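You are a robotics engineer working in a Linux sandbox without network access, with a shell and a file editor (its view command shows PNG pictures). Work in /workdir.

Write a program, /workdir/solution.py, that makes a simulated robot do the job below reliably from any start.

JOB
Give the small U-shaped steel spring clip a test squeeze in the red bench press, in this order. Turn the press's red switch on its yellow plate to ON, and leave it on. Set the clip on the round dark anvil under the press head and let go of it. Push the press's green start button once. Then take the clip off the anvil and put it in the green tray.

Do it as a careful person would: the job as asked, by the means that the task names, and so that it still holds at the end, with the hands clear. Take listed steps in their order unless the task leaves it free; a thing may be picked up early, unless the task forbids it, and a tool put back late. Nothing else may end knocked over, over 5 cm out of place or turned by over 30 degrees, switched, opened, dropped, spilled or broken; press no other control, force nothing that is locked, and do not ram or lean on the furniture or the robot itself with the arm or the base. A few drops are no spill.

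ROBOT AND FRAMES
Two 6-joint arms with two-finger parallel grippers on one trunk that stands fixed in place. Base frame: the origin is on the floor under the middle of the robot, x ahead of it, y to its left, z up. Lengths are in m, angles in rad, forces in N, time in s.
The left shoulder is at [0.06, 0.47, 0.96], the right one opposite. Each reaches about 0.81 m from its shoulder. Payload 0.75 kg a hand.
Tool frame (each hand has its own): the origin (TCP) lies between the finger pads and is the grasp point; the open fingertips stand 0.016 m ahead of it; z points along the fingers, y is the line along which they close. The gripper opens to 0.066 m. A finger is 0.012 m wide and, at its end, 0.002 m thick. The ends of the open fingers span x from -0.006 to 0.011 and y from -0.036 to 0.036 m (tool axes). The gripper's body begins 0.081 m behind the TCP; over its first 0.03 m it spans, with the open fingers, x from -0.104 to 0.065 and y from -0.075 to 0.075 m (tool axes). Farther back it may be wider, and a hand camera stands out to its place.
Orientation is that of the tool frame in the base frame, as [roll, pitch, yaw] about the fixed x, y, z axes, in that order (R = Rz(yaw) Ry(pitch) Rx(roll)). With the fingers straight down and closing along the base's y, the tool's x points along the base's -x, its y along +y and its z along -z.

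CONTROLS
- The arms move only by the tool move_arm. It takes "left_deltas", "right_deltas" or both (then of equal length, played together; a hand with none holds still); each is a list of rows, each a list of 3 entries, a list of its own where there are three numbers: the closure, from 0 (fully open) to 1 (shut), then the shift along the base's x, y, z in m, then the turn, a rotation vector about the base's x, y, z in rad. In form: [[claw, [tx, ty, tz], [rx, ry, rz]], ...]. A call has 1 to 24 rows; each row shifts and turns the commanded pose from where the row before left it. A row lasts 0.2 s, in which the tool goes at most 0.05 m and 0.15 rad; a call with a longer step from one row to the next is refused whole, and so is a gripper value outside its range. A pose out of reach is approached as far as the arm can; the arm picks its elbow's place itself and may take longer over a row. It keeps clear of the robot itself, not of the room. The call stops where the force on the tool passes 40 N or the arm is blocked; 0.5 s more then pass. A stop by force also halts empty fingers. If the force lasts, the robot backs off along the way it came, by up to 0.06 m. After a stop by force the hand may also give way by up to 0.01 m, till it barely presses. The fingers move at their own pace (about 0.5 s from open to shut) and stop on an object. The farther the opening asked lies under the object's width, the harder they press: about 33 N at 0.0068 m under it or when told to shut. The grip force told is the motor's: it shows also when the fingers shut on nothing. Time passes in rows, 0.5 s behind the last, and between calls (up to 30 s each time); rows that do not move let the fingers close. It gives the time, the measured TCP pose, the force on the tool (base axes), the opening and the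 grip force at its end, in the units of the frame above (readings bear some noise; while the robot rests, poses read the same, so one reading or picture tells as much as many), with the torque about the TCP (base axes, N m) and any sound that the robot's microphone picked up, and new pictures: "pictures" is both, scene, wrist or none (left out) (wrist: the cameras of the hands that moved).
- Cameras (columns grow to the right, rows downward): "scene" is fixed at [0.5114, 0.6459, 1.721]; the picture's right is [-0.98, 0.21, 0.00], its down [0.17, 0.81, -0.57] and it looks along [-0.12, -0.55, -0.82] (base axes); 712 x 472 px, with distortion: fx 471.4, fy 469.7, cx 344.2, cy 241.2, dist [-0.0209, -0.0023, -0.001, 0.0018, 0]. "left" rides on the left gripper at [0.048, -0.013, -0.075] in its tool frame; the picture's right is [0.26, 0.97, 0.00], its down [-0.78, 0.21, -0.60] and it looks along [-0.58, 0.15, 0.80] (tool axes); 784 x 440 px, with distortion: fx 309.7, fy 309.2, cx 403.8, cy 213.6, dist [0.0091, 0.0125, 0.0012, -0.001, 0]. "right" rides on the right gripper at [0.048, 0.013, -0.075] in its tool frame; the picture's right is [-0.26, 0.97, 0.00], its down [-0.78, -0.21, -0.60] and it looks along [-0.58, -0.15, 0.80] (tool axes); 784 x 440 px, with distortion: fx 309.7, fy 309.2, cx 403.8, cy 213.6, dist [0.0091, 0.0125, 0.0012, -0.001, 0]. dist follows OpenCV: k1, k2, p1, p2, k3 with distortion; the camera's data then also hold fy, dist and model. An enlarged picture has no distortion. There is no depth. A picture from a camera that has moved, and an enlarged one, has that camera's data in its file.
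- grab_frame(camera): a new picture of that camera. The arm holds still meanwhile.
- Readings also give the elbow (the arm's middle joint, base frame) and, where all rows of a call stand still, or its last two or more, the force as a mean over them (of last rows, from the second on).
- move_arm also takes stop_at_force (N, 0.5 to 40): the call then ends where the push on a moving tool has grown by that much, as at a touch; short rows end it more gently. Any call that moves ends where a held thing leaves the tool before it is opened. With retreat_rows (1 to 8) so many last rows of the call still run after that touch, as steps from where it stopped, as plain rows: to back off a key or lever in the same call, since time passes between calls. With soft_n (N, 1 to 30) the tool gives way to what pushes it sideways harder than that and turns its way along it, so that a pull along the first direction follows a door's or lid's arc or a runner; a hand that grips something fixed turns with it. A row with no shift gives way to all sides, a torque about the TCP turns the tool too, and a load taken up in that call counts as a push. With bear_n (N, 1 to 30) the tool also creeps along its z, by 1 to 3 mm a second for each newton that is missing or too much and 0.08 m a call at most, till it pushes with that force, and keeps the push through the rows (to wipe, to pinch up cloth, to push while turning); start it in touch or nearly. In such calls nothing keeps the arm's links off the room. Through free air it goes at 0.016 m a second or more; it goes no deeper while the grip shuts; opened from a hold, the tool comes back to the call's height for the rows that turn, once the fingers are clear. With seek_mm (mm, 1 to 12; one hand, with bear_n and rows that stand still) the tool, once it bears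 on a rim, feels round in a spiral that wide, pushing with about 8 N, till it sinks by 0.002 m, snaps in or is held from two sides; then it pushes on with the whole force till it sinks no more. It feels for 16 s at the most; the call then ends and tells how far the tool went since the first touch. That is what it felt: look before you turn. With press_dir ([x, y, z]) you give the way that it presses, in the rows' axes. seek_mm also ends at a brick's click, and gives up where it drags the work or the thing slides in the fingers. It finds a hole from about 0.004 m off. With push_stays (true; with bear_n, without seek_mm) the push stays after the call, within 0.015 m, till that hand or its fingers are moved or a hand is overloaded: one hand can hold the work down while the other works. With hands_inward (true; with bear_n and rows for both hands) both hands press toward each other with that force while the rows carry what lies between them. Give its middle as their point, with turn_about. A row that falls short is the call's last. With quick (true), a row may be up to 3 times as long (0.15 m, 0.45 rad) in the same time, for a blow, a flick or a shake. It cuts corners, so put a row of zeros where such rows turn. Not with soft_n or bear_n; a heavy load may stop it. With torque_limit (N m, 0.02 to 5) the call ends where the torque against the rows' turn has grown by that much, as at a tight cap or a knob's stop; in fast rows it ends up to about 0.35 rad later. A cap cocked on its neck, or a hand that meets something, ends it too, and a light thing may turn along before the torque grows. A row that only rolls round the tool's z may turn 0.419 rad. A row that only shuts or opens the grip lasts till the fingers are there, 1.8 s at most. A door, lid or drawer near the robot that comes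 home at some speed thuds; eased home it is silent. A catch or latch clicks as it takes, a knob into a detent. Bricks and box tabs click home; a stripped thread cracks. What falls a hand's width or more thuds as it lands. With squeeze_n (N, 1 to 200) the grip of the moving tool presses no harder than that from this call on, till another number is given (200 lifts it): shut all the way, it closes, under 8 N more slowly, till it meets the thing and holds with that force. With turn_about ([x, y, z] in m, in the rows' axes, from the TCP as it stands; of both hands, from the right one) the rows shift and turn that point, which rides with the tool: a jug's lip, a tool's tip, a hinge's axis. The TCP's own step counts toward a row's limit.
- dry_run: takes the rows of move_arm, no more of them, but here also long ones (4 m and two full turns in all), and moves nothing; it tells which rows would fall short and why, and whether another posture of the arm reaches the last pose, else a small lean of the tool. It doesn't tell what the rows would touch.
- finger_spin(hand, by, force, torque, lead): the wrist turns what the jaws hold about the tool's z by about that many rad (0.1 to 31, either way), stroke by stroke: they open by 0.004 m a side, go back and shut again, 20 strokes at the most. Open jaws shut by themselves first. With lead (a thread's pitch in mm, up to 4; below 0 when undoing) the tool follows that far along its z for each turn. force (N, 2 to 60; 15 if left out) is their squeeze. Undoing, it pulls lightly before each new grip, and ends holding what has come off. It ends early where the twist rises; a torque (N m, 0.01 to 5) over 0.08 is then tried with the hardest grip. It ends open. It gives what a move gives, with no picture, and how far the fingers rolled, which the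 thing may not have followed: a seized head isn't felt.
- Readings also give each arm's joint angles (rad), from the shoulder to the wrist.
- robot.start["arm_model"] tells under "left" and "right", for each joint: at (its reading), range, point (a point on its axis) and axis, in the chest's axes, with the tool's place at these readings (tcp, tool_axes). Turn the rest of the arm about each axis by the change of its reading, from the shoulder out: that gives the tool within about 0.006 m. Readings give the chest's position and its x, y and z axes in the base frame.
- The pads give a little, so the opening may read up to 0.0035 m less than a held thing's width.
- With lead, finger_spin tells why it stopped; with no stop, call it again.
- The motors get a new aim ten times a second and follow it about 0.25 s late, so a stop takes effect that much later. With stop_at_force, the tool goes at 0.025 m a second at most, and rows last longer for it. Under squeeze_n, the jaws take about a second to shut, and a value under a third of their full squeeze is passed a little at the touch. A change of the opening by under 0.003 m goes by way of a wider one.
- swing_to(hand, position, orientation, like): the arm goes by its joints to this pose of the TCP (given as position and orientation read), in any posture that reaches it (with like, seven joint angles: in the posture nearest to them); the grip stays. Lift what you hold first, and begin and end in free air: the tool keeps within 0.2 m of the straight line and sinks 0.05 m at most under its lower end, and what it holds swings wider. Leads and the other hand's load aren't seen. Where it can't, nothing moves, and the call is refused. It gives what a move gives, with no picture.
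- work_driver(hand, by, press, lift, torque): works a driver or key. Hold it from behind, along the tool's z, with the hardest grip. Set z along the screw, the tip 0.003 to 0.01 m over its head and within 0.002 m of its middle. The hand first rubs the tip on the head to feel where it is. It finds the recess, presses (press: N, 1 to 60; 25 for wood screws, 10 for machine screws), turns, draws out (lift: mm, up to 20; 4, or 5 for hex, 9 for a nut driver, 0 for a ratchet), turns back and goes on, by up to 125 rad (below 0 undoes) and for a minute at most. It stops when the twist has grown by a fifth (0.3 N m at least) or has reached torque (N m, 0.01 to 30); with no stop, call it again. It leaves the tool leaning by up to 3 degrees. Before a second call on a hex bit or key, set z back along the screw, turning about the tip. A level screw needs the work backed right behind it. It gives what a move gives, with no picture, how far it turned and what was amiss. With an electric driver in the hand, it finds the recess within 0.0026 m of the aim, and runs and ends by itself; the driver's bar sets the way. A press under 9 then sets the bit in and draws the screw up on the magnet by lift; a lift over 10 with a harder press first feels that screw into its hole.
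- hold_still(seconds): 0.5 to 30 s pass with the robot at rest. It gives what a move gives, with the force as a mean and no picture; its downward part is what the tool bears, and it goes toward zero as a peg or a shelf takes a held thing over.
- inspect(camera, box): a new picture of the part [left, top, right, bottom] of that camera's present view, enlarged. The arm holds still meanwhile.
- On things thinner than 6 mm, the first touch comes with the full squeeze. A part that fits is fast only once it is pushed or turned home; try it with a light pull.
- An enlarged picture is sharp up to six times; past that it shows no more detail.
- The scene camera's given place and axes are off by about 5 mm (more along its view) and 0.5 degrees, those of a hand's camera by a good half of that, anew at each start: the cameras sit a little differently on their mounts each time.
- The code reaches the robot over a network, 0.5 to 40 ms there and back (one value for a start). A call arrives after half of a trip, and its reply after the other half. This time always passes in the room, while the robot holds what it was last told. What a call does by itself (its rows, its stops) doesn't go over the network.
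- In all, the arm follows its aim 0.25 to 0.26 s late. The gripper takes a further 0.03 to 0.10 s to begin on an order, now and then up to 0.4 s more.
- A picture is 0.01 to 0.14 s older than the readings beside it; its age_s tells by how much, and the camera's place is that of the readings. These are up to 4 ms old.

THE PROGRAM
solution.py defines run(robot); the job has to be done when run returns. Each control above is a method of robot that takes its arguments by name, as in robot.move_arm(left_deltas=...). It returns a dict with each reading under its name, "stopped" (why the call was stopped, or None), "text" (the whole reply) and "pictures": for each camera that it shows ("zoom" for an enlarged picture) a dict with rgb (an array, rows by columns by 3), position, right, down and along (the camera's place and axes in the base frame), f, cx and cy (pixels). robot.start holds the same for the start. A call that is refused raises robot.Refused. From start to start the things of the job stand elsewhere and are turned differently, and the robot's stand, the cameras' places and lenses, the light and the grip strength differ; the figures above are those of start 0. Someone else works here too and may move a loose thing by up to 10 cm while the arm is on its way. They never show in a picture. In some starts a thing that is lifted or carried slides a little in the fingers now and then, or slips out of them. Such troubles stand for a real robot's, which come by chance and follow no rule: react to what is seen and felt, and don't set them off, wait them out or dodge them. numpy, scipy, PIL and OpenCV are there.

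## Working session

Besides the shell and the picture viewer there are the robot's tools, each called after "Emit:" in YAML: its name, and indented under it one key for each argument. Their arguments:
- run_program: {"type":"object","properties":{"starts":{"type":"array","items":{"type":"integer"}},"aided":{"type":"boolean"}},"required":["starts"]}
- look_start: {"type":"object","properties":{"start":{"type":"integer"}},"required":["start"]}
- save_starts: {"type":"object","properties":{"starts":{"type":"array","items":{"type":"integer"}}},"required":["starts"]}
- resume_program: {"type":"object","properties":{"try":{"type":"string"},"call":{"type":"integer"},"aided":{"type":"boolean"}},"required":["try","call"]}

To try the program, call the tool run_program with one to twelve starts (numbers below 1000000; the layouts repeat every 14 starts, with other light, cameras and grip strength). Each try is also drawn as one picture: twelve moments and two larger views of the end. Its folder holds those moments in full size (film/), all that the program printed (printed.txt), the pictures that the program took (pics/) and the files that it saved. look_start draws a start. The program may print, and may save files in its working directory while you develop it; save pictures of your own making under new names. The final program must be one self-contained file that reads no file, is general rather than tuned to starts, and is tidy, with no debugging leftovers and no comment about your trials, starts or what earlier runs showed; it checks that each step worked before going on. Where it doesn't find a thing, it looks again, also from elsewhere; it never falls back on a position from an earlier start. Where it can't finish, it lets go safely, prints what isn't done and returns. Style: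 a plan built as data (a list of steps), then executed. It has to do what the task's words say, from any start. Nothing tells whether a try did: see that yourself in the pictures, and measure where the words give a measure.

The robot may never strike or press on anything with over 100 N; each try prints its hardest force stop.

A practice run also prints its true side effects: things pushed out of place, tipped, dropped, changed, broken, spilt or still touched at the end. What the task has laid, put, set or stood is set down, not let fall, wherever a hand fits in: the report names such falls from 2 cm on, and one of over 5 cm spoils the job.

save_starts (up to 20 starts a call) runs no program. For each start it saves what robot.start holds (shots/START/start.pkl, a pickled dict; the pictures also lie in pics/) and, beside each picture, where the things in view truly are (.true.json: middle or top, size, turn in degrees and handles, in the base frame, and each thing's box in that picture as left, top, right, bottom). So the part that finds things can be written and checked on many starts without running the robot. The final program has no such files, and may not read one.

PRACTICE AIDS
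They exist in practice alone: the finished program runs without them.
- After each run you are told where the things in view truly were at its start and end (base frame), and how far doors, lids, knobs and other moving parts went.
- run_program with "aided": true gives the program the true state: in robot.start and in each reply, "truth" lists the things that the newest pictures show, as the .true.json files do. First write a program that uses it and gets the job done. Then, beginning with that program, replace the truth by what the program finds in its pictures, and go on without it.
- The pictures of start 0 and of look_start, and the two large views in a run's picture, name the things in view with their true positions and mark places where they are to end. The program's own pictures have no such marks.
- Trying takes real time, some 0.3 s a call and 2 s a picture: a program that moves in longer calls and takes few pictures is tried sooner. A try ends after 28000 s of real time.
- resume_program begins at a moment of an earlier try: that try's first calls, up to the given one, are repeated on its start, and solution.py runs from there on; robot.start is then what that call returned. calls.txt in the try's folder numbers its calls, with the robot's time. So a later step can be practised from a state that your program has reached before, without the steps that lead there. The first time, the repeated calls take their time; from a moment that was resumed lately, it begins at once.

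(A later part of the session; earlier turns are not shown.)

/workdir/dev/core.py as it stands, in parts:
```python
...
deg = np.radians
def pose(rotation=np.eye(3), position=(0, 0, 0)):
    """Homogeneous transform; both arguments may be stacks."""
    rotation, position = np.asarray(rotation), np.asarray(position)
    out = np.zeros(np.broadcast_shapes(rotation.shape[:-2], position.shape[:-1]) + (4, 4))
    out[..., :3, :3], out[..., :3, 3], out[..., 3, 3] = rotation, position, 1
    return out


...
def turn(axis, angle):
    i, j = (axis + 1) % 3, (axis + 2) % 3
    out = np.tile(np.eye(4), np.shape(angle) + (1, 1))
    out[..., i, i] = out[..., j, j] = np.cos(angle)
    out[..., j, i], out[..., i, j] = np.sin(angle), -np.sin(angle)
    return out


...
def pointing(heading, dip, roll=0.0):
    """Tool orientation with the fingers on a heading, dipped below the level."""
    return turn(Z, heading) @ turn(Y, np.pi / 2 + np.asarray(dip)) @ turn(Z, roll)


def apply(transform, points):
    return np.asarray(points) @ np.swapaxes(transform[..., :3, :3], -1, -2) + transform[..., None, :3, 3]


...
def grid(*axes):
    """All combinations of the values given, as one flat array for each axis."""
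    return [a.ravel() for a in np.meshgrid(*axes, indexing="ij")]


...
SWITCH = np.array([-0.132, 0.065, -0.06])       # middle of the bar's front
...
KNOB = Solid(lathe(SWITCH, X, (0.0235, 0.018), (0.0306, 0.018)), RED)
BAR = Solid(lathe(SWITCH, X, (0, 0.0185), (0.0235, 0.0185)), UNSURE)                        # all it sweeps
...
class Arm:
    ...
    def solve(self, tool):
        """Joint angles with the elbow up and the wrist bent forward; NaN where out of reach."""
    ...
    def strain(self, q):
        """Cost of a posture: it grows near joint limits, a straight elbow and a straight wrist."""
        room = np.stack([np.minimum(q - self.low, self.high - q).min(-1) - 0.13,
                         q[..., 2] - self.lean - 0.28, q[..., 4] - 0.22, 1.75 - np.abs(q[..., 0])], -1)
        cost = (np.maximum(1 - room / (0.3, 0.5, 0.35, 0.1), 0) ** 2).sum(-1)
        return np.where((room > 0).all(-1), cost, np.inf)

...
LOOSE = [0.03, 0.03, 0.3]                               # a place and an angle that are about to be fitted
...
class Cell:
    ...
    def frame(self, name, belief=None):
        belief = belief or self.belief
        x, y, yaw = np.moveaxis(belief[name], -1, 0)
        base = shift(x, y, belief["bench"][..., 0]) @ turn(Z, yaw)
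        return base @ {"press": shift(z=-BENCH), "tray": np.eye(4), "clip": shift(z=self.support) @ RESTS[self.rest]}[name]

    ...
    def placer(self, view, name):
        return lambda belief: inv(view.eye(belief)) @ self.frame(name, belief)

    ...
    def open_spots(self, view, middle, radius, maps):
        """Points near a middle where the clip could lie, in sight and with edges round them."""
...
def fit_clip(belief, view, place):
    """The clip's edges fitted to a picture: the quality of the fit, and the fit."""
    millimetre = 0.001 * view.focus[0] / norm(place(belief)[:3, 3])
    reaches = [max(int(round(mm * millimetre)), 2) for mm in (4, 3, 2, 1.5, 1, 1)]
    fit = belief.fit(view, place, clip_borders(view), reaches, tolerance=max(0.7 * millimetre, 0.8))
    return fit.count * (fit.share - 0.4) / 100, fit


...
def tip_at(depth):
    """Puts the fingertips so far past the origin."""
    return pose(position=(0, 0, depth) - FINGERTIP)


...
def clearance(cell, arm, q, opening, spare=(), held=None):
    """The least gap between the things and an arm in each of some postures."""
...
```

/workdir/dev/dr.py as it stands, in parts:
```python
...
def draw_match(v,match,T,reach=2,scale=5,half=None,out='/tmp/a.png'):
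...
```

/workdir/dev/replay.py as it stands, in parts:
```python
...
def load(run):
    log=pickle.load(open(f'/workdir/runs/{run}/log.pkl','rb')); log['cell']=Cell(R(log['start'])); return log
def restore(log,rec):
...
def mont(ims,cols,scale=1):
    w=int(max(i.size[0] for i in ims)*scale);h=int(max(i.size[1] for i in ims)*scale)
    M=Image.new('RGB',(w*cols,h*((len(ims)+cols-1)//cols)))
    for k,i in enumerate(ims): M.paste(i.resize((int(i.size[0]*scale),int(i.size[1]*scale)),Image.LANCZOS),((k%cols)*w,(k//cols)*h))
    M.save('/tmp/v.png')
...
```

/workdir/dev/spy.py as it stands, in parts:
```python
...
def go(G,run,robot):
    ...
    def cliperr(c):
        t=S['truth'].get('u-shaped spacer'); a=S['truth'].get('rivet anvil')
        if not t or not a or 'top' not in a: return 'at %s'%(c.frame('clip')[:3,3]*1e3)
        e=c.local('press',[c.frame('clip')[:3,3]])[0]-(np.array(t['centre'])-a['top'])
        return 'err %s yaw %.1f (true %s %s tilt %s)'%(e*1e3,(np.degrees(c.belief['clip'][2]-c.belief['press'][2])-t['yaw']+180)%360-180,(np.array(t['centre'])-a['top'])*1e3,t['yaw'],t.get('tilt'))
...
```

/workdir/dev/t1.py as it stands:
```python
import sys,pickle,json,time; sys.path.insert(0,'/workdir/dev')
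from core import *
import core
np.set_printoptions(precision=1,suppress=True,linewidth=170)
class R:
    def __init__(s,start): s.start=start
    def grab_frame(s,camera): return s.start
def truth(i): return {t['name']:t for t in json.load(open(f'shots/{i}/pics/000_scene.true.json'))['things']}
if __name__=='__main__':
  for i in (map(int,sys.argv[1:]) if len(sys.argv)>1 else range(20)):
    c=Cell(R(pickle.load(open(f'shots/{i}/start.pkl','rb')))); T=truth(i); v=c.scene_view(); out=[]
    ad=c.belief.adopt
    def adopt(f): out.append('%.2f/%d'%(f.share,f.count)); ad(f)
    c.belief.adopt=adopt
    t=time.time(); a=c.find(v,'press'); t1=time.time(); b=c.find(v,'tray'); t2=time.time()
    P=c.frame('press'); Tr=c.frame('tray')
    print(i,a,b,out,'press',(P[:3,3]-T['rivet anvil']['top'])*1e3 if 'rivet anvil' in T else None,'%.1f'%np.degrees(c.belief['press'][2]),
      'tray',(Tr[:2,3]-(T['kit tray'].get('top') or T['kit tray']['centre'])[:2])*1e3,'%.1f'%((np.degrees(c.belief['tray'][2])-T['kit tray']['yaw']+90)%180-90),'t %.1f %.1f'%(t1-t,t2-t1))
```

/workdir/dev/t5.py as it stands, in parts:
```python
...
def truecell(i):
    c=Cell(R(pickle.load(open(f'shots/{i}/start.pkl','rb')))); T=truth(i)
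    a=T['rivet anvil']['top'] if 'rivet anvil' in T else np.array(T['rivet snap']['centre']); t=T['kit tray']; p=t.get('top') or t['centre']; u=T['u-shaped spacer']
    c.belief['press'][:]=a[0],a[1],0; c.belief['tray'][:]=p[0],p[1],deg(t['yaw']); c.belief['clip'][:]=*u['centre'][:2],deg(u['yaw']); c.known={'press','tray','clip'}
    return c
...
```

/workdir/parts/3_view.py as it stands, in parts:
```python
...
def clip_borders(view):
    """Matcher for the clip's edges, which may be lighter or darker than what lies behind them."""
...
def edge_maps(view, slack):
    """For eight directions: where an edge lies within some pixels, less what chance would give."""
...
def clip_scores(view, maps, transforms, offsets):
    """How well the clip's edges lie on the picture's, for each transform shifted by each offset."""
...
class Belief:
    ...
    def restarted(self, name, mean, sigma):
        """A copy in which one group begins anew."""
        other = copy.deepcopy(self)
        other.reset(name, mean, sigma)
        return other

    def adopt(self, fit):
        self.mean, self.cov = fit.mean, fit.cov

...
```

```bash
cd /workdir && cat dev/dr.py && cat runs/009_start1/log.txt | cut -c1-230 && ls runs/009_start1 runs/009_start1/pics
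```

```text
from core import *
from PIL import Image
def draw_match(v,match,T,reach=2,scale=5,half=None,out='/tmp/a.png'):
    P,n,tg,ok=match(T,reach); px=v.pixels(apply(T,P)); m=((px-tg)*n).sum(1)
    im=cv2.resize(v.rgb,None,fx=scale,fy=scale,interpolation=cv2.INTER_CUBIC)
    for u,o,e in zip(px,ok,m): cv2.circle(im,tuple(((u+.5)*scale-.5).round().astype(int)),1 if scale>1 else 0,(0,255,0) if o and abs(e)<1.3 else (255,255,0) if o else (255,0,0),-1)
    im=Image.fromarray(im)
    if half and len(px):
        a=((px.min(0)+px.max(0))/2*scale).astype(int); im=im.crop((a[0]-half,a[1]-half,a[0]+half,a[1]+half))
    if out: im.save(out)
    return im
   1 c0     0.0 ===== find the press, the tray and the clip
   7 c1     0.0 find press #1 True [418.5 -16.8   0.1] t2.8
   7 c1     0.0 travel left (0.24,0.47,1.17) h0 d90 q[  0 -29  96   0 113   0]
  11 c2     4.1      move_arm l 8 claw 0.00 w 65.9 F [ 8.4 -0.8  7. ] 
  12 c3     4.8      move_arm l 1 claw 0.00 w 65.9 F [-0.5  1.2  6.6] 
  13 c4     5.6      move_arm l 1 claw 0.00 w 65.9 F [6.2 0.1 2.5] 
  14 c5     6.4      move_arm l 1 claw 0.00 w 65.9 F [-3.9 -1.9 -1. ] 
  15 c6     7.2      move_arm l 1 claw 0.00 w 65.9 F [ 1.1  0.8 -5.6] 
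  16 c7     7.9      move_arm l 1 claw 0.00 w 65.9 F [-2.  -0.9  3.8] 
  17 c8     8.8      move_arm l 1 claw 0.00 w 65.9 F [ 8.6 -2.1  6.5] 
  17 c8     8.8   settled [ 5.4  0.3 -3.2] [0.2 0.5 0.6]
  17 c8     8.8 travel right (0.24,-0.47,1.17) h0 d90 q[  0 -29  96   0 113   0]
  18 c9     9.8      move_arm r 2 claw 0.00 w 65.8 F [ 9.1 -1.7  9. ] 
  19 c10   10.5      move_arm r 1 claw 0.00 w 65.8 F [10.4  0.5 10.1] 
  19 c10   10.5   settled [ 1.2  0.6 -0.8] [-0.  -0.2 -0.7]
  22 c11   10.5 find press #2 True [417.9 -16.4   0.1] t1.1
  27 c11   10.5 find tray #2 True [573.1 527.6 -56.4] t4.9
  27 c11   10.5 == locate_clip
  35 c12   10.5 find tray #3 True [572.2 527.4 123.5] t3.8
  52 c13   10.5 clip #4 None True q 0.66 rest 0 err [-1.   0.5  0. ] yaw -179.9 (true [-89. 210. -79.] 40.0 tilt 0) t11.5
  60 c14   10.5 clip #5 None True q 0.68 rest 0 err [-1.4  0.4  0. ] yaw -179.7 (true [-89. 210. -79.] 40.0 tilt 0) t1.3
  60 c14   10.5 ===== turn the switch to ON
  60 c14   10.5 travel left (0.24,0.02,1.14) h-15 d60 q[ 79  17  57 -27  91  59]
  66 c15   24.9      move_arm l 14 claw 0.00 w 65.9 F [-2.1 13.5 -6.5] 
  67 c16   25.9      move_arm l 2 claw 0.00 w 65.9 F [ -3.8  17.  -10.5] 
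  68 c17   26.6      move_arm l 1 claw 0.00 w 65.9 F [ -3.5  18.  -12. ] 
  68 c17   26.6   settled [-1.9  0.2 -0.4] [ 0.1  0.1 -0.3]
  72 c18   26.6 press #6 True ['0.87/385', '0.87/385'] moved [ 7.6  7.2 -1.1] [-0.8  1.7  1.7] dq [-1.3 -0.2  0.   1.7  0.2  0.8] lens [0.8 2.3 2.5] t1.2
  72 c18   26.6 travel left (0.23,0.08,0.94) h-31 d27 q[ 86   7 131 -95  48   4]
  79 c19   33.8      move_arm l 23 claw 0.00 w 65.9 F [  0.8 -12.8  -6.1] 
  80 c20   34.5      move_arm l 1 claw 0.00 w 65.9 F [ 0.6 -1.1  5. ] 
  80 c20   34.5   settled [ 0.5 -0.8  2.6] [ 0.2 -0.2  0. ]
  86 c21   34.5 press #7 True ['0.89/212', '0.89/212'] moved [0.9 1.1 0.4] [-0.4 -0.2 -0.4] dq [-0.8 -0.4  0.4  1.3  0.5  1.5] lens [0.8 2.3 2.5] t2.3
  86 c21   34.5 switch #7 -42 q 119 true 0.0
  89 c22   37.6      move_arm l 5 claw 0.00 w 65.9 F [-2.  10.9  3.9] 
  90 c23   38.4      move_arm l 1 claw 0.00 w 65.9 F [  3.2 -10.2  -4.1] 
  91 c24   39.1      move_arm l 1 claw 0.00 w 65.9 F [  1.4 -13.6  -7.1] 
  91 c24   39.1   settled [ 0.9 -0.3  0.1] [ 0.1 -0.1  0.4]
  97 c25   39.1 press #8 True ['0.91/216', '0.91/216'] moved [ 0.1 -0.1 -0.3] [-0.1  0.  -0.1] dq [-0.7 -0.4  0.4  1.3  0.5  1.6] lens [0.8 2.3 2.6] t3.2
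 101 c26   42.2      move_arm l 4 claw 0.55 w 29.9 F [  0.9 -11.   -7.1] 
 103 c27   44.1      move_arm l 7 claw 0.55 w 29.9 F [-4.8 10.   4.2] 
 104 c28   45.0      move_arm l 1 claw 0.55 w 29.9 F [  2.  -12.   -8.3] 
 104 c28   45.0   settled [ 0.3 -0.7 -0.5] [-0.2 -0.3  0.2]
 106 c29   46.5      move_arm l 4 claw 1.00 w 10.9 F [  5.1 -14.8  -3.8] 
 109 c30   48.5      move_arm l 7 claw 1.00 w 10.9 F [-3.3 13.9  6.6] 
 109 c30   48.5    touch err [-0.5 -0.4  0.4 -0.5 -1.4  0.8] [ 0.2 -0.7 -0.5] {'er switch': 12.7, 'rt button': -0.0, 'ivet snap': 0.0}
 112 c31   50.2      move_arm l 6 claw 1.00 w 10.9 F [-4.6 11.7  4.7] 
 112 c31   50.2    touch err [-0.5 -0.6  0.3  0.5 -1.7 -0.4] [ 0.2 -0.8 -0.1] {'er switch': 24.5, 'rt button': -0.0, 'ivet snap': 0.0}
 115 c32   51.8      move_arm l 5 claw 1.00 w 10.9 F [-2.3 11.7  3.6] 
 115 c32   51.8    touch err [-0.7 -1.   0.8  0.8 -2.5 -0.1] [ 0.3 -0.8 -0.6] {'er switch': 37.3, 'rt button': -0.0, 'ivet snap': 0.0}
 117 c33   53.2      move_arm l 4 claw 1.00 w 10.9 F [-4.3 10.   3.4] 
 117 c33   53.2    touch err [-0.7 -1.   0.7  1.3 -2.3 -0.8] [ 0.5 -0.8 -0.6] {'er switch': 49.1, 'rt button': -0.0, 'ivet snap': 0.0}
 120 c34   54.5      move_arm l 4 claw 1.00 w 11.0 F [-1.8  9.6  2.6] 
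 120 c34   54.5    touch err [-0.7 -1.2  0.7  1.7 -2.3 -0.8] [ 0.6 -0.7 -0.8] {'er switch': 61.4, 'rt button': -0.0, 'ivet snap': 0.0}
 122 c35   55.9      move_arm l 4 claw 1.00 w 11.1 F [-1.9 10.7  1.6] 
 122 c35   55.9    touch err [-0.6 -1.4  0.9  1.9 -2.5 -1.2] [ 0.6 -0.5 -0.9] {'er switch': 72.8, 'rt button': -0.0, 'ivet snap': 0.0}
 125 c36   57.4      move_arm l 4 claw 1.00 w 11.2 F [0.2 8.8 2.6] 
 125 c36   57.4    touch err [-0.6 -1.4  0.8  2.2 -2.2 -1.4] [ 0.6 -0.2 -1.2] {'er switch': 84.1, 'rt button': -0.0, 'ivet snap': 0.0}
 127 c37   58.8      move_arm l 4 claw 1.00 w 12.0 F [-2.5 14.  -0.1] {'heard': 'click'}
 127 c37   58.8    touch err [-0.5 -1.6  0.9  2.7 -2.3 -4.4] [ 0.8 -0.  -1.2] {'er switch': 90.0, 'rt button': -0.0, 'ivet snap': 0.0}
 128 c38   60.3      move_arm l 4 claw 0.55 w 30.2 F [-2.   4.6  3.4] 
 131 c39   63.1      move_arm l 11 claw 0.55 w 30.2 F [ 0.4 24.3  2.5] 
 133 c40   65.5      move_arm l 4 claw 0.00 w 65.9 F [ 0.   4.8 -0.8] 
 137 c41   65.5 press #9 True ['0.85/158', '0.85/158'] moved [ 0.4 -1.1 -1.5] [-0.2 -0.  -0.2] dq [-0.7 -0.2  0.3  1.3  0.2  1.9] lens [0.8 2.3 2.6] t1.2
 137 c41   65.5 switch #9 44 q 141 true 90.0
 137 c41   65.5 ===== set the clip on the anvil
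 148 c41   65.5 PLAN left w44 (0.33,0.20,0.90) h-140 d25 q[  21   32  100   53   92 -139] -> (0.41,-0.02,1.00) h0 d25 q[ 71  37  69 -69  67  98] tot 1.4 t10.8
 148 c41   65.5 == pick
 148 c41   65.5 travel left (0.37,0.24,0.93) h-140 d25 q[  14   33   90   49  102 -135]
 159 c42   79.6      move_arm l 9 claw 0.00 w 65.9 F [ -0.3 -18.1  -1.7] 
 163 c43   82.8      move_arm l 13 claw 0.00 w 65.9 F [  9.4 -12.1  -0.7] 
 165 c44   85.8      move_arm l 12 claw 0.00 w 65.9 F [13.8 -2.  -1.9] 
 167 c45   87.3      move_arm l 5 claw 0.00 w 65.9 F [-13.2   4.4   2.5] 
 167 c45   87.3   settled [-1.1  0.1  0.3] [ 0.  -0.  -0.2]
 171 c46   87.3 press #10 True ['0.90/70', '0.90/70'] moved [1.3 0.7 1.7] [-0.2 -0.2  0.1] dq [-0.8 -0.3  0.1  1.4  0.4  1.8] lens [0.8 2.2 2.6] t1.2
 172 c46   87.3 clip #10 left True q 0.65 rest 0 err [-23.9  -3.    0. ] yaw -97.5 (true [-89. 210. -79.] 40.0 tilt 0) t0.7
 172 c46   87.3 PRINT Trouble, trying to set the clip on the anvil: the clip lies otherwise than was thought.
 172 c46   87.3 == recover
 172 c46   87.3 PRINT Not done: set the clip on the anvil; push the start button; put the clip in the tray; clear the hands
 172 c46   87.3 end
runs/009_start1:
calls.txt
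film
film.png
log.pkl
log.txt
pics
printed.txt
solution.py

runs/009_start1/pics:
000_left.json
000_left.png
000_right.json
000_right.png
000_scene.json
000_scene.png
001_scene.json
001_scene.png
012_scene.json
012_scene.png
013_scene.json
013_scene.png
014_zoom.json
014_zoom.png
015_zoom.json
015_zoom.png
021_left.json
021_left.png
025_left.json
025_left.png
030_left.json
030_left.png
050_left.json
050_left.png
057_left.json
057_left.png
```

```bash
cd /workdir && export OMP_NUM_THREADS=1 && python3 dev/replay.py 009_start1:5,10
```

```text
5 clip True q 0.59 0.73 176 grain 1.0 [327.5 196.2 220.6]
10 clip True q 0.50 0.76 136 grain 1.4 [296.8 189.3 307.6]
```

View /tmp/v.png

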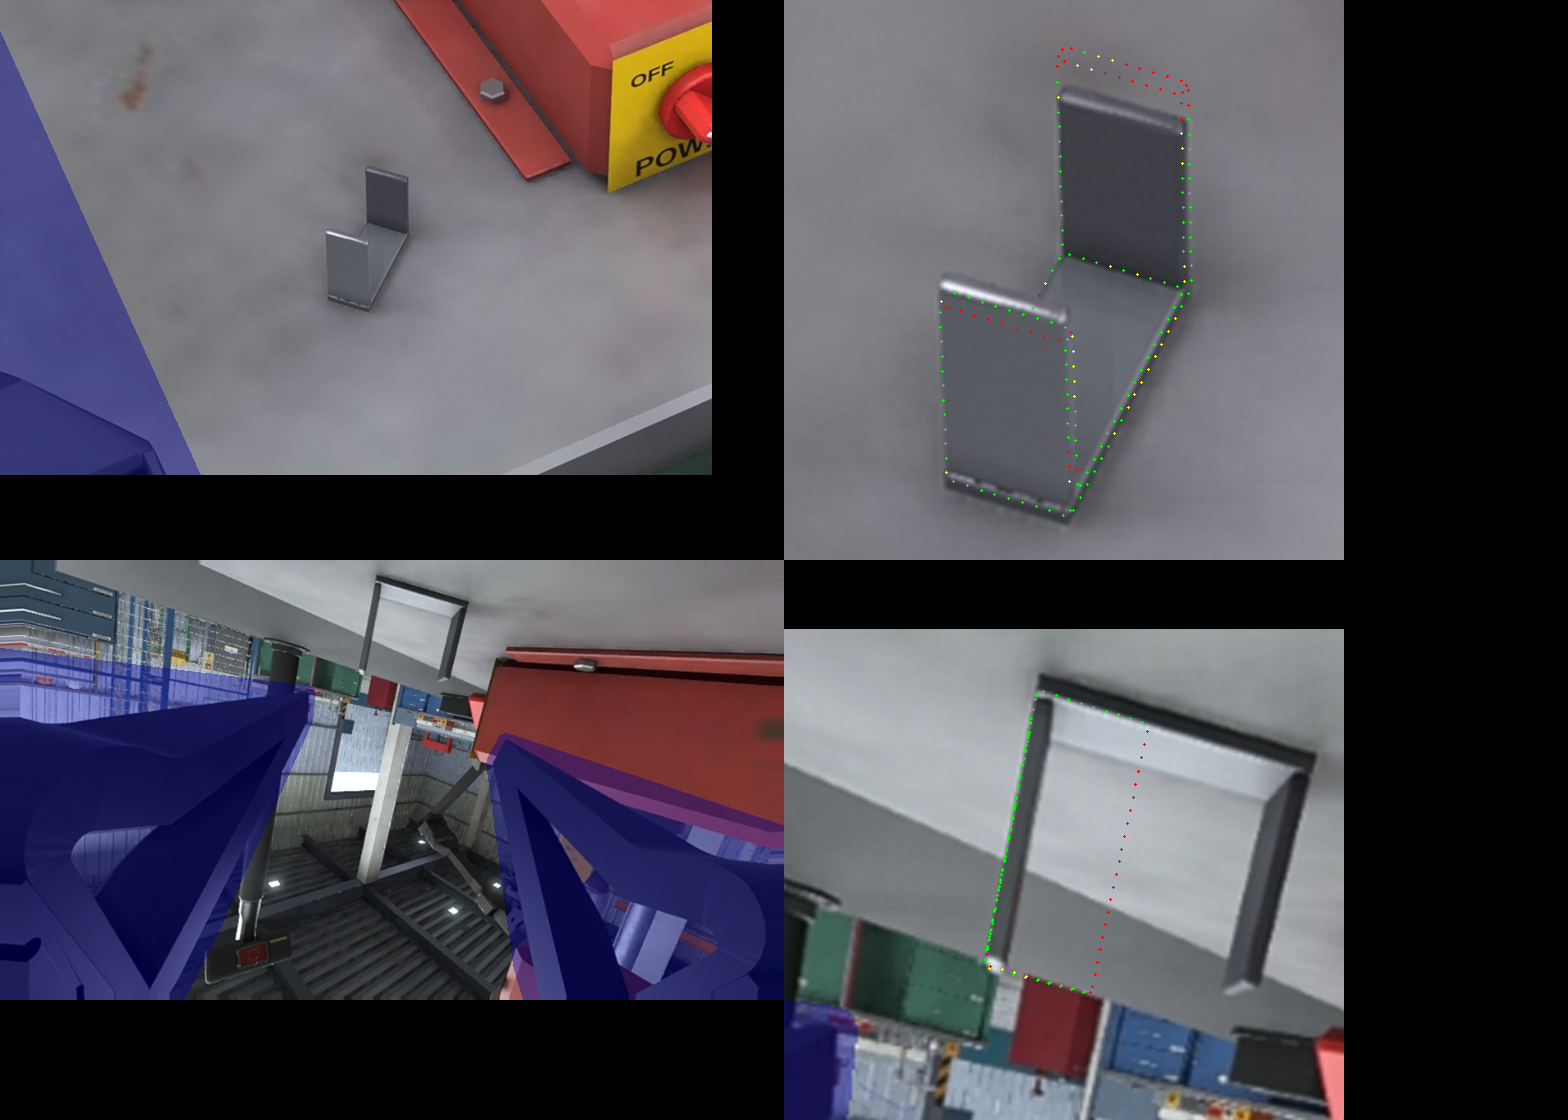

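```bash
cd /workdir && export OMP_NUM_THREADS=1 && cat > dev/t9.py <<'E'
from replay import *
log=load('009_start1')
ims=[]
for no in (5,10):
    rec=[r for r in log['recs'] if r['no']==no and r['kind']=='clip'][0]
    c,v,arm=restore(log,rec)
    t=rec['truth']['u-shaped spacer']; a=rec['truth']['rivet anvil']; print(t)
    p=apply(c.frame('press'),[np.array(t['centre'])-a['top']])[0]
    c.rest,c.support=0,0
    b=c.belief.restarted('clip',(*p[:2],deg(t['yaw'])+c.belief['press'][2]),LOOSE)
    pl=c.placer(v,'clip')
    q,f=fit_clip(b,v,pl); print(no,q,f.share,f.count)
    ims.append(draw_match(v,clip_borders(v),pl(b),2,4,300,None))
    b.adopt(f); print(b['clip']*[1e3,1e3,57.3],p*1e3)
    ims.append(draw_match(v,clip_borders(v),pl(b),2,4,300,None))
    if no==10:
        eye=v.eye(c.belief); middle,radius=rec['args'][:2]
        maps=edge_maps(v,0.0025*v.focus[0]/norm(middle-eye[:3,3]))
        s=c.open_spots(v,middle,radius,maps); print(len(s),norm(s-(*p[:2],c.bench),axis=1).min(),eye[:3,3]-(0,0,c.bench))
        print(clip_scores(v,maps,[pl(b)],np.zeros((1,3))))
        b2=b.restarted('clip',(.2968,.1893,deg(307.6)),LOOSE); print(clip_scores(v,maps,[pl(b2)],np.zeros((1,3))))
mont(ims,2)
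E
python3 dev/t9.py
```

```text
{'name': 'u-shaped spacer', 'centre': [0.321, 0.19, 0.881], 'size': [0.018, 0.044, 0.042], 'yaw': 40.0, 'tilt': 0, 'foot_top_z': [0.86, 0.902]}
5 0.5139999999999999 0.6954022988505747 174
[325.5 197.5  41.2] [328.5 196.1 881. ]
{'name': 'u-shaped spacer', 'centre': [0.321, 0.19, 0.881], 'size': [0.018, 0.044, 0.042], 'yaw': 40.0, 'tilt': 0, 'foot_top_z': [0.86, 0.902]}
10 0.8859999999999998 0.8407960199004975 201
[320.6 191.   41.1] [321.6 191.  881.7]
149 0.007405848946618184 [0.4 0.3 0.1]
[[5.7]]
[[3.9]]
```

View /tmp/v.png

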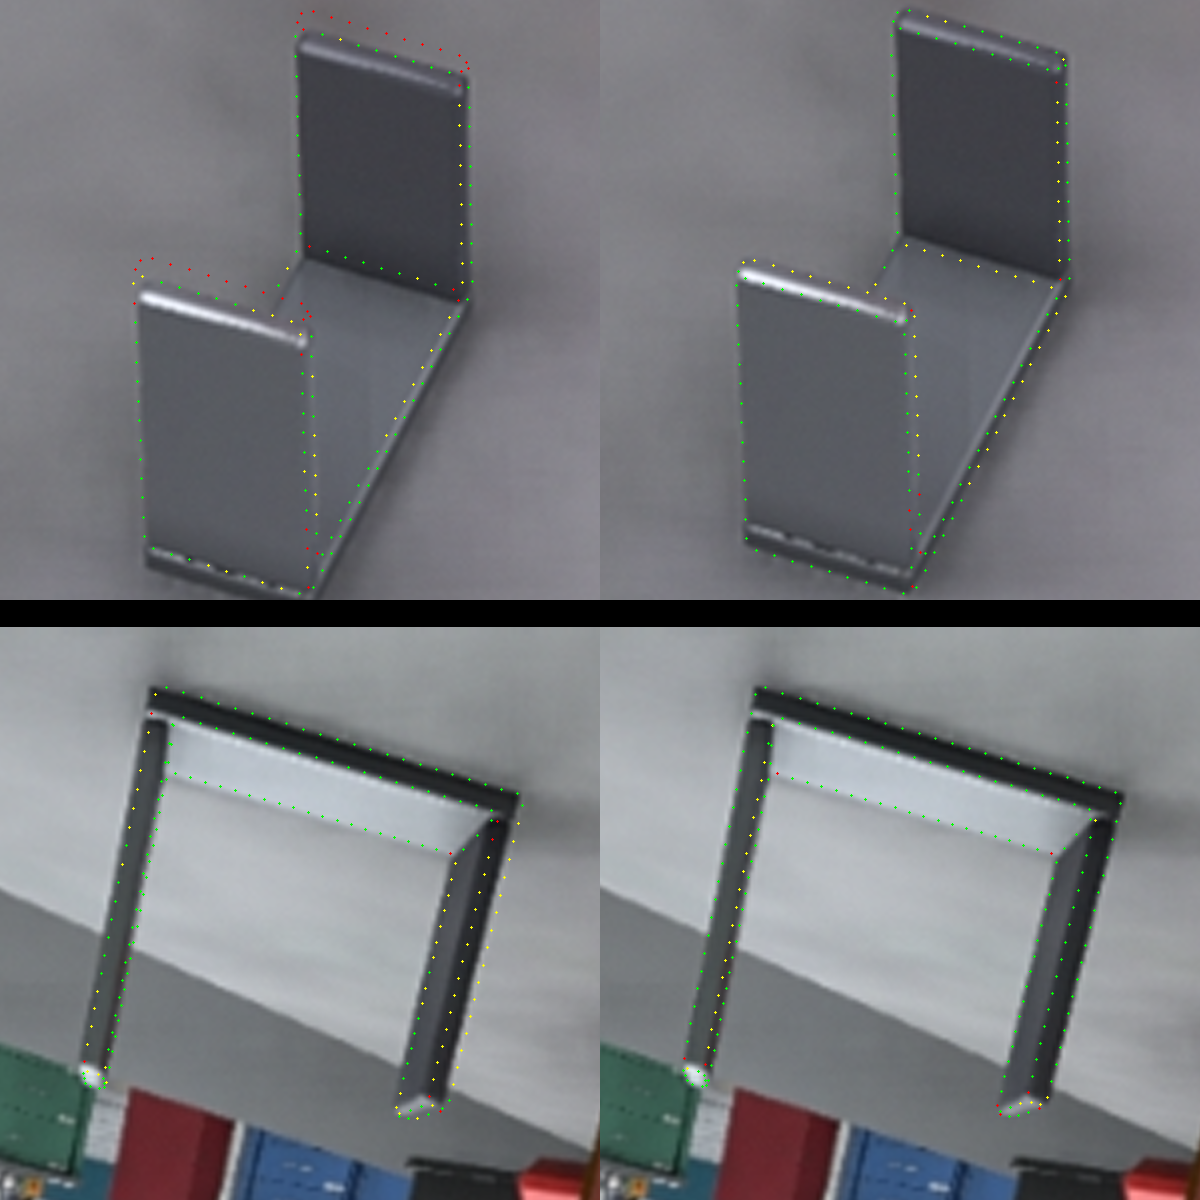

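```bash
cd /workdir && export OMP_NUM_THREADS=1 && cat > dev/t10.py <<'E'
import pickle,sys,numpy as np
np.set_printoptions(precision=2,suppress=True,linewidth=200,formatter={'float':lambda x:'%5.2f'%x})
for run in sys.argv[1:]:
    log=pickle.load(open(f'/workdir/runs/{run}/log.pkl','rb'))
    for m in log['moves']:
        if m['touching']: continue
        d=np.degrees
        print(m['n'],m['side'][0],'want',d(m['aim']-m['r0']).clip(-9.99,9.99),'err',d(m['r1']-m['aim']),'lag',d(m['r1']-m['c1']))
E
python3 dev/t10.py 009_start1 | head -40
```

```text
2 l want [-9.99 -9.99  9.99 -0.01  2.45 -9.99] err [-0.98 -0.36 -0.29  0.41  0.65 -1.01] lag [-0.78  0.74 -0.84  0.46  0.25 -0.61]
3 l want [ 0.98  0.36  0.29 -0.41 -0.65  1.01] err [-0.16  0.89  0.01  0.23 -0.39  0.36] lag [-1.34 -0.56 -0.83  0.68  0.66 -1.05]
4 l want [ 0.16 -0.89 -0.01 -0.23  0.39 -0.36] err [ 0.09 -0.70  0.02  0.10  0.28 -0.31] lag [-1.25  0.94 -0.72  0.79  0.15 -0.56]
5 l want [-0.09  0.70 -0.02 -0.10 -0.28  0.31] err [-0.12  0.81  0.03 -0.10 -0.43  0.16] lag [-0.97 -0.46 -0.56  0.69  0.52 -1.20]
6 l want [ 0.12 -0.81 -0.03  0.10  0.43 -0.16] err [-0.11 -0.90 -0.04  0.67  0.55 -0.56] lag [-1.48  0.84 -0.37  0.56  0.27 -0.96]
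7 l want [ 0.11  0.90  0.04 -0.67 -0.55  0.56] err [ 0.12  0.80 -0.09 -0.22 -0.30  0.65] lag [-1.36 -0.56 -0.81  1.14  0.76 -1.11]
8 l want [-0.12 -0.80  0.09  0.22  0.30 -0.65] err [-0.14 -0.99 -0.03  0.23  0.51 -0.60] lag [-1.10  0.64 -0.86  0.57  0.47 -0.91]
9 r want [ 0.02 -9.99  5.15 -0.02  4.62  0.10] err [-0.16  0.15 -0.37  0.10 -0.01  0.20] lag [-0.32  1.25 -0.92  0.30 -0.41 -0.20]
10 r want [ 0.16 -0.15  0.37 -0.10  0.01 -0.20] err [-0.23 -0.01 -0.16  0.03  0.40 -0.93] lag [-0.55  1.24 -1.08  0.43 -0.01 -0.34]
15 l want [ 9.99  9.99 -9.99 -9.99 -9.99  9.99] err [ 1.44  0.68  1.19 -1.19 -1.52  1.67] lag [-0.06 -0.88  1.44  0.18 -0.25 -0.04]
16 l want [-3.14  9.99 -9.99  1.60  1.54 -3.51] err [ 0.11 -0.65  1.46  0.23 -0.14 -0.23] lag [ 0.46 -1.53  2.90 -0.39 -1.19  0.53]
17 l want [-0.11  0.65 -1.46 -0.23  0.14  0.23] err [-0.17  0.17 -0.28 -0.11  0.01  0.05] lag [ 0.28 -1.37  2.61  0.31 -1.18 -0.21]
19 l want [ 9.40 -9.71  9.99 -9.99 -9.99 -9.99] err [-0.09 -0.41 -1.83  2.60 -0.14 -3.44] lag [-0.20  0.42 -0.32  2.91 -0.52 -2.86]
20 l want [ 0.09  0.41  1.83 -2.60  0.14  3.44] err [ 0.02  0.20  0.38 -0.58 -0.10  1.08] lag [-0.18 -1.57  0.06  2.33 -1.41 -2.57]
22 l want [-3.88  4.35 -3.84 -2.89 -2.20  0.35] err [-0.02  0.17 -0.55  0.23 -0.43 -0.02] lag [ 0.20 -1.40  0.61  2.56 -1.05 -2.59]
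23 l want [ 0.02 -0.17  0.55 -0.23  0.43  0.02] err [-0.03  0.27 -0.02  0.20  0.43 -0.41] lag [-0.01  0.29 -0.51  2.76 -1.42 -3.00]
24 l want [ 0.03 -0.27  0.02 -0.20 -0.43  0.41] err [ 0.00 -0.20  0.32 -0.46 -0.29  0.37] lag [-0.20  0.60 -0.19  2.30 -0.91 -2.63]
27 l want [-4.86  6.34 -5.02 -5.08 -2.09  2.36] err [-0.02  0.40 -0.35  0.24  0.02 -0.15] lag [ 0.17 -1.20  0.56  2.54 -0.89 -2.78]
28 l want [ 0.02 -0.40  0.35 -0.24 -0.02  0.15] err [-0.11 -0.36  0.12  0.37 -0.52 -0.61] lag [-0.13  0.64 -0.42  2.91 -1.42 -3.39]
39 l want [ 5.71  2.93 -9.99  3.10  7.15 -7.82] err [ 0.06  2.27 -1.27 -2.11  3.47  1.89] lag [-0.17  0.71 -0.58  0.01  1.26 -0.70]
42 l want [ 3.84 -9.99  9.99  3.39  1.26  5.20] err [-0.15 -0.42  0.92 -0.05 -0.50  0.66] lag [-0.32  2.49 -0.76 -0.05  0.76 -0.84]
44 l want [-9.99 -9.99  9.99  9.99 -4.36 -9.99] err [ 0.08 -0.38 -0.19 -0.53  0.09  0.40] lag [ 0.16  2.10 -0.96 -0.58  1.64  0.36]
45 l want [ 5.69  9.99 -9.99  2.84 -8.44 -2.23] err [-0.07  0.13 -0.16  0.11 -0.04  0.08] lag [-0.31  0.04 -0.01 -0.47  1.60  0.45]
```

```bash
cd /workdir && export OMP_NUM_THREADS=1 && cat dev/t5.py dev/t7.py && python3 dev/t7.py | head -70; grep -n "touch err\|stopped\|PRINT" runs/009_start0/log.txt | head -14 | cut -c1-200
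```

```text
from t1 import *
def truecell(i):
    c=Cell(R(pickle.load(open(f'shots/{i}/start.pkl','rb')))); T=truth(i)
    a=T['rivet anvil']['top'] if 'rivet anvil' in T else np.array(T['rivet snap']['centre']); t=T['kit tray']; p=t.get('top') or t['centre']; u=T['u-shaped spacer']
    c.belief['press'][:]=a[0],a[1],0; c.belief['tray'][:]=p[0],p[1],deg(t['yaw']); c.belief['clip'][:]=*u['centre'][:2],deg(u['yaw']); c.known={'press','tray','clip'}
    return c
def desc(c,arm,g,P):
    o=[]
    for F in (c.frame('clip'),P):
        T=F@g.tool; q=arm.solve(T); o.append('(%.2f,%.2f) h%4.0f d%3.0f %s s%.1f c%2.0f'%(T[0,3],T[1,3],np.degrees(np.arctan2(T[1,2],T[0,2])),np.degrees(np.arcsin(-T[2,2])),'F' if T[2,0]>0 else 'U',arm.strain(q),1e3*clearance(c,arm,q,wide_for(g.width),[CLIP_BOX])))
    return f'{arm.side[0]} w{g.width*1e3:.0f} k{g.cost} '+' -> '.join(o)+' tot %.1f'%c.total
def setclip(c,P):
    c.rest=int(np.argmax(RESTS[:,2,:3]@P[2,:3])); F=P@inv(RESTS[c.rest]); c.belief['clip'][:]=flat(F); c.support=F[2,3]-c.bench
if __name__=='__main__':
  for i in (map(int,sys.argv[1:]) if len(sys.argv)>1 else range(14)):
    c=truecell(i); print('start',i,c.belief['press'][:2]*100,len(free_spots(c)))
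    anv=placements(c.frame('press')[None,:3,3],[UPRIGHT])
    tr=placements(apply(c.frame('tray'),np.stack(grid([-0.08,0,0.08],[-0.035,0.035],[TRAY_FLOOR]),-1)),[UPRIGHT])
    for tg in (anv,tr):
        for k in range(5):
            t=time.time()
            try: arm,g,P=next_transfer(c,tg,0)
            except Trouble as e: print('  ',e); setclip(c,tg[0]); break
            print('  ',desc(c,arm,g,P),'t %.1f'%(time.time()-t)); setclip(c,P)
            if (np.abs(tg-P).max((1,2))<1e-6).any(): break
from t5 import *
for i in map(int,sys.argv[1:]):
    c=truecell(i); print('start',i,c.belief['press'][:2]*100)
    for arm in c.arms:
      for first,dip,roll in zip(*grid(deg([-45,-25]), deg([25,35,45,55,65]), [0, np.pi])):
        angles=np.linspace(first,deg(51),9); T=c.frame('press')@pose(position=SWITCH + (0.013, 0, 0)) @ turn(X, angles) @ pointing(0, dip, roll) @ tip_at(0.004)
        q=arm.solve(T); s=arm.strain(q)
        if np.isfinite(s).all() and np.abs(np.diff(q,axis=0)).max()<1: print(arm.side[0],np.degrees([first,dip,roll]).round(),'s%.1f'%s.max(),'cl',(clearance(c,arm,q,0.03,[BAR,KNOB])*1e3).round()[::2],'q4',np.degrees(q[::4,3]).round(),'q5',np.degrees(q[::2,4]).round())
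42: 101 c26   48.4    touch err [ 0.1 -0.3  0.7 -0.9 -0.4  0.6] [ 0.1 -0.1  1.1] {'er switch': 12.1, 'rt button': -0.0, 'ivet snap': 0.0}
44: 104 c27   49.8    touch err [ 0.2 -0.2  0.6 -1.   0.   0.7] [-0.1 -0.6  1.1] {'er switch': 24.2, 'rt button': -0.0, 'ivet snap': 0.0}
46: 106 c28   51.1    touch err [ 0.3 -0.2  0.8 -1.7 -0.   1.8] [-0.3 -0.9  1.2] {'er switch': 35.8, 'rt button': -0.0, 'ivet snap': 0.0}
48: 108 c29   52.5    touch err [ 0.4 -0.2  1.  -2.4  0.3  2.6] [-0.5 -1.5  1.2] {'er switch': 47.8, 'rt button': -0.0, 'ivet snap': 0.0}
50: 110 c30   54.2    touch err [ 0.5 -0.   1.1 -4.   0.9  4.7] [-0.1 -1.9  1. ] {'er switch': 59.3, 'rt button': -0.0, 'ivet snap': 0.0}
51: 114 c31   56.6      move_arm r 8 claw 1.00 w 10.9 F [ 4.5  3.  -3.2] {'stopped': 'stopped in row 8 (right hand): the force on the tool passed its limit at 40 N (the readings are from after the sto
52: 114 c31   56.6 PRINT Trouble, trying to turn the switch to ON: the right arm was stopped: stopped in row 8 (right hand): the force on the tool passed its limit at 40 N (the readings are from after
55: 117 c32   58.3 PRINT Not done: turn the switch to ON; set the clip on the anvil; push the start button; put the clip in the tray; clear the hands
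```

```bash
cd /workdir && export OMP_NUM_THREADS=1 && cat > dev/t7.py <<'E'
from t5 import *
for i in range(14):
    c=truecell(i); out=[]
    for arm in c.arms:
      for first,dip,roll in zip(*grid(deg([-45]), deg([30,35,40,45,50,55,65]), [0, np.pi])):
        angles=np.linspace(first,deg(49),9); T=c.frame('press')@pose(position=SWITCH + (0.013, 0, 0)) @ turn(X, angles) @ pointing(0, dip, roll) @ tip_at(0.004)
        q=arm.solve(T); s=arm.strain(q)
        if np.isfinite(s).all() and np.abs(np.diff(q,axis=0)).max()<1:
            cl=clearance(c,arm,q,0.03,[BAR,KNOB]).min()*1e3
            if cl>7: out.append((-q[:,4].min(),'%s d%.0f %s q5 %.0f s%.1f cl%.0f'%(arm.side[0],np.degrees(dip),'F' if roll else 'U',np.degrees(q[:,4].min()),s.max(),cl)))
    out.sort(); 
    print(i,(c.belief['press'][:2]*100).round(),' | '.join([o[1] for o in out if o[1][0]=='l'][:3]),'||',' | '.join([o[1] for o in out if o[1][0]=='r'][:2]))
E
python3 dev/t7.py; sed -n 36,53p runs/009_start0/log.txt | cut -c1-420
```

```text
0 [ 51. -17.]  || r d40 F q5 31 s0.0 cl10 | r d45 F q5 23 s0.2 cl15
1 [41. -2.] l d40 F q5 43 s0.0 cl10 | l d45 F q5 36 s0.0 cl15 | l d50 F q5 29 s0.1 cl15 || 
2 [ 51. -12.]  || r d40 F q5 32 s0.0 cl10 | r d45 F q5 25 s0.1 cl15
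3 [51. -7.]  || r d40 F q5 33 s1.0 cl10
4 [ 41. -22.]  || r d40 F q5 41 s0.0 cl10 | r d45 F q5 34 s0.0 cl15
5 [ 61. -22.]  || r d65 U q5 20 s0.4 cl8 | r d40 F q5 20 s1.0 cl10
6 [51. -7.]  || r d40 F q5 33 s1.0 cl10
7 [ 51. -22.]  || r d40 F q5 30 s0.0 cl10 | r d45 F q5 22 s0.3 cl15
8 [56. -7.]  || 
9 [ 51. -12.]  || r d40 F q5 32 s0.0 cl10 | r d45 F q5 25 s0.1 cl15
10 [ 51. -22.]  || r d40 F q5 30 s0.0 cl10 | r d45 F q5 22 s0.3 cl15
11 [ 51. -17.]  || r d40 F q5 31 s0.0 cl10 | r d45 F q5 23 s0.2 cl15
12 [ 51. -22.]  || r d40 F q5 30 s0.0 cl10 | r d45 F q5 22 s0.3 cl15
13 [ 51. -12.]  || r d40 F q5 32 s0.0 cl10 | r d45 F q5 25 s0.1 cl15
  91 c22   40.7 press #8 True ['0.84/186', '0.84/186'] moved [0.5 0.  0.7] [ 0.1 -0.  -0.1] dq [-0.7 -0.4 -0.   0.8  1.9  2.5] lens [-1.5  0.  -1.8] t0.9
  93 c23   43.6      move_arm r 4 claw 0.55 w 30.0 F [-0.1  1.9  3.9] 
  95 c24   45.3      move_arm r 6 claw 0.55 w 30.0 F [-0.8  3.3  5.6] 
  95 c24   45.3   settled [ 0.5  0.8 -0. ] [ 0.   0.1 -0.4]
  98 c25   47.1      move_arm r 4 claw 1.00 w 10.9 F [-1.9 -1.9  5.1] 
 101 c26   48.4      move_arm r 4 claw 1.00 w 10.9 F [ 7.  18.8 -6.8] 
 101 c26   48.4    touch err [ 0.1 -0.3  0.7 -0.9 -0.4  0.6] [ 0.1 -0.1  1.1] {'er switch': 12.1, 'rt button': -0.0, 'ivet snap': 0.0}
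 104 c27   49.8      move_arm r 4 claw 1.00 w 10.9 F [ 7.9 18.1 -7.4] 
 104 c27   49.8    touch err [ 0.2 -0.2  0.6 -1.   0.   0.7] [-0.1 -0.6  1.1] {'er switch': 24.2, 'rt button': -0.0, 'ivet snap': 0.0}
 106 c28   51.1      move_arm r 4 claw 1.00 w 10.9 F [ 9.9 20.1 -9.2] 
 106 c28   51.1    touch err [ 0.3 -0.2  0.8 -1.7 -0.   1.8] [-0.3 -0.9  1.2] {'er switch': 35.8, 'rt button': -0.0, 'ivet snap': 0.0}
 108 c29   52.5      move_arm r 4 claw 1.00 w 10.9 F [ 13.   21.5 -11.1] 
 108 c29   52.5    touch err [ 0.4 -0.2  1.  -2.4  0.3  2.6] [-0.5 -1.5  1.2] {'er switch': 47.8, 'rt button': -0.0, 'ivet snap': 0.0}
 110 c30   54.2      move_arm r 6 claw 1.00 w 10.9 F [ 16.3  25.  -12.5] 
 110 c30   54.2    touch err [ 0.5 -0.   1.1 -4.   0.9  4.7] [-0.1 -1.9  1. ] {'er switch': 59.3, 'rt button': -0.0, 'ivet snap': 0.0}
 114 c31   56.6      move_arm r 8 claw 1.00 w 10.9 F [ 4.5  3.  -3.2] {'stopped': 'stopped in row 8 (right hand): the force on the tool passed its limit at 40 N (the readings are from after the stop); the commanded pose is now the measured one', 'stopped in row 8 (right hand)': 'the force on the tool passed its limit at 40 N (the readings are from after the stop); the commanded pose is now the measured one'}
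 114 c31   56.6 PRINT Trouble, trying to turn the switch to ON: the right arm was stopped: stopped in row 8 (right hand): the force on the tool passed its limit at 40 N (the readings are from after the stop); the commanded pose is now the measured one.
 114 c31   56.6 == recover
```

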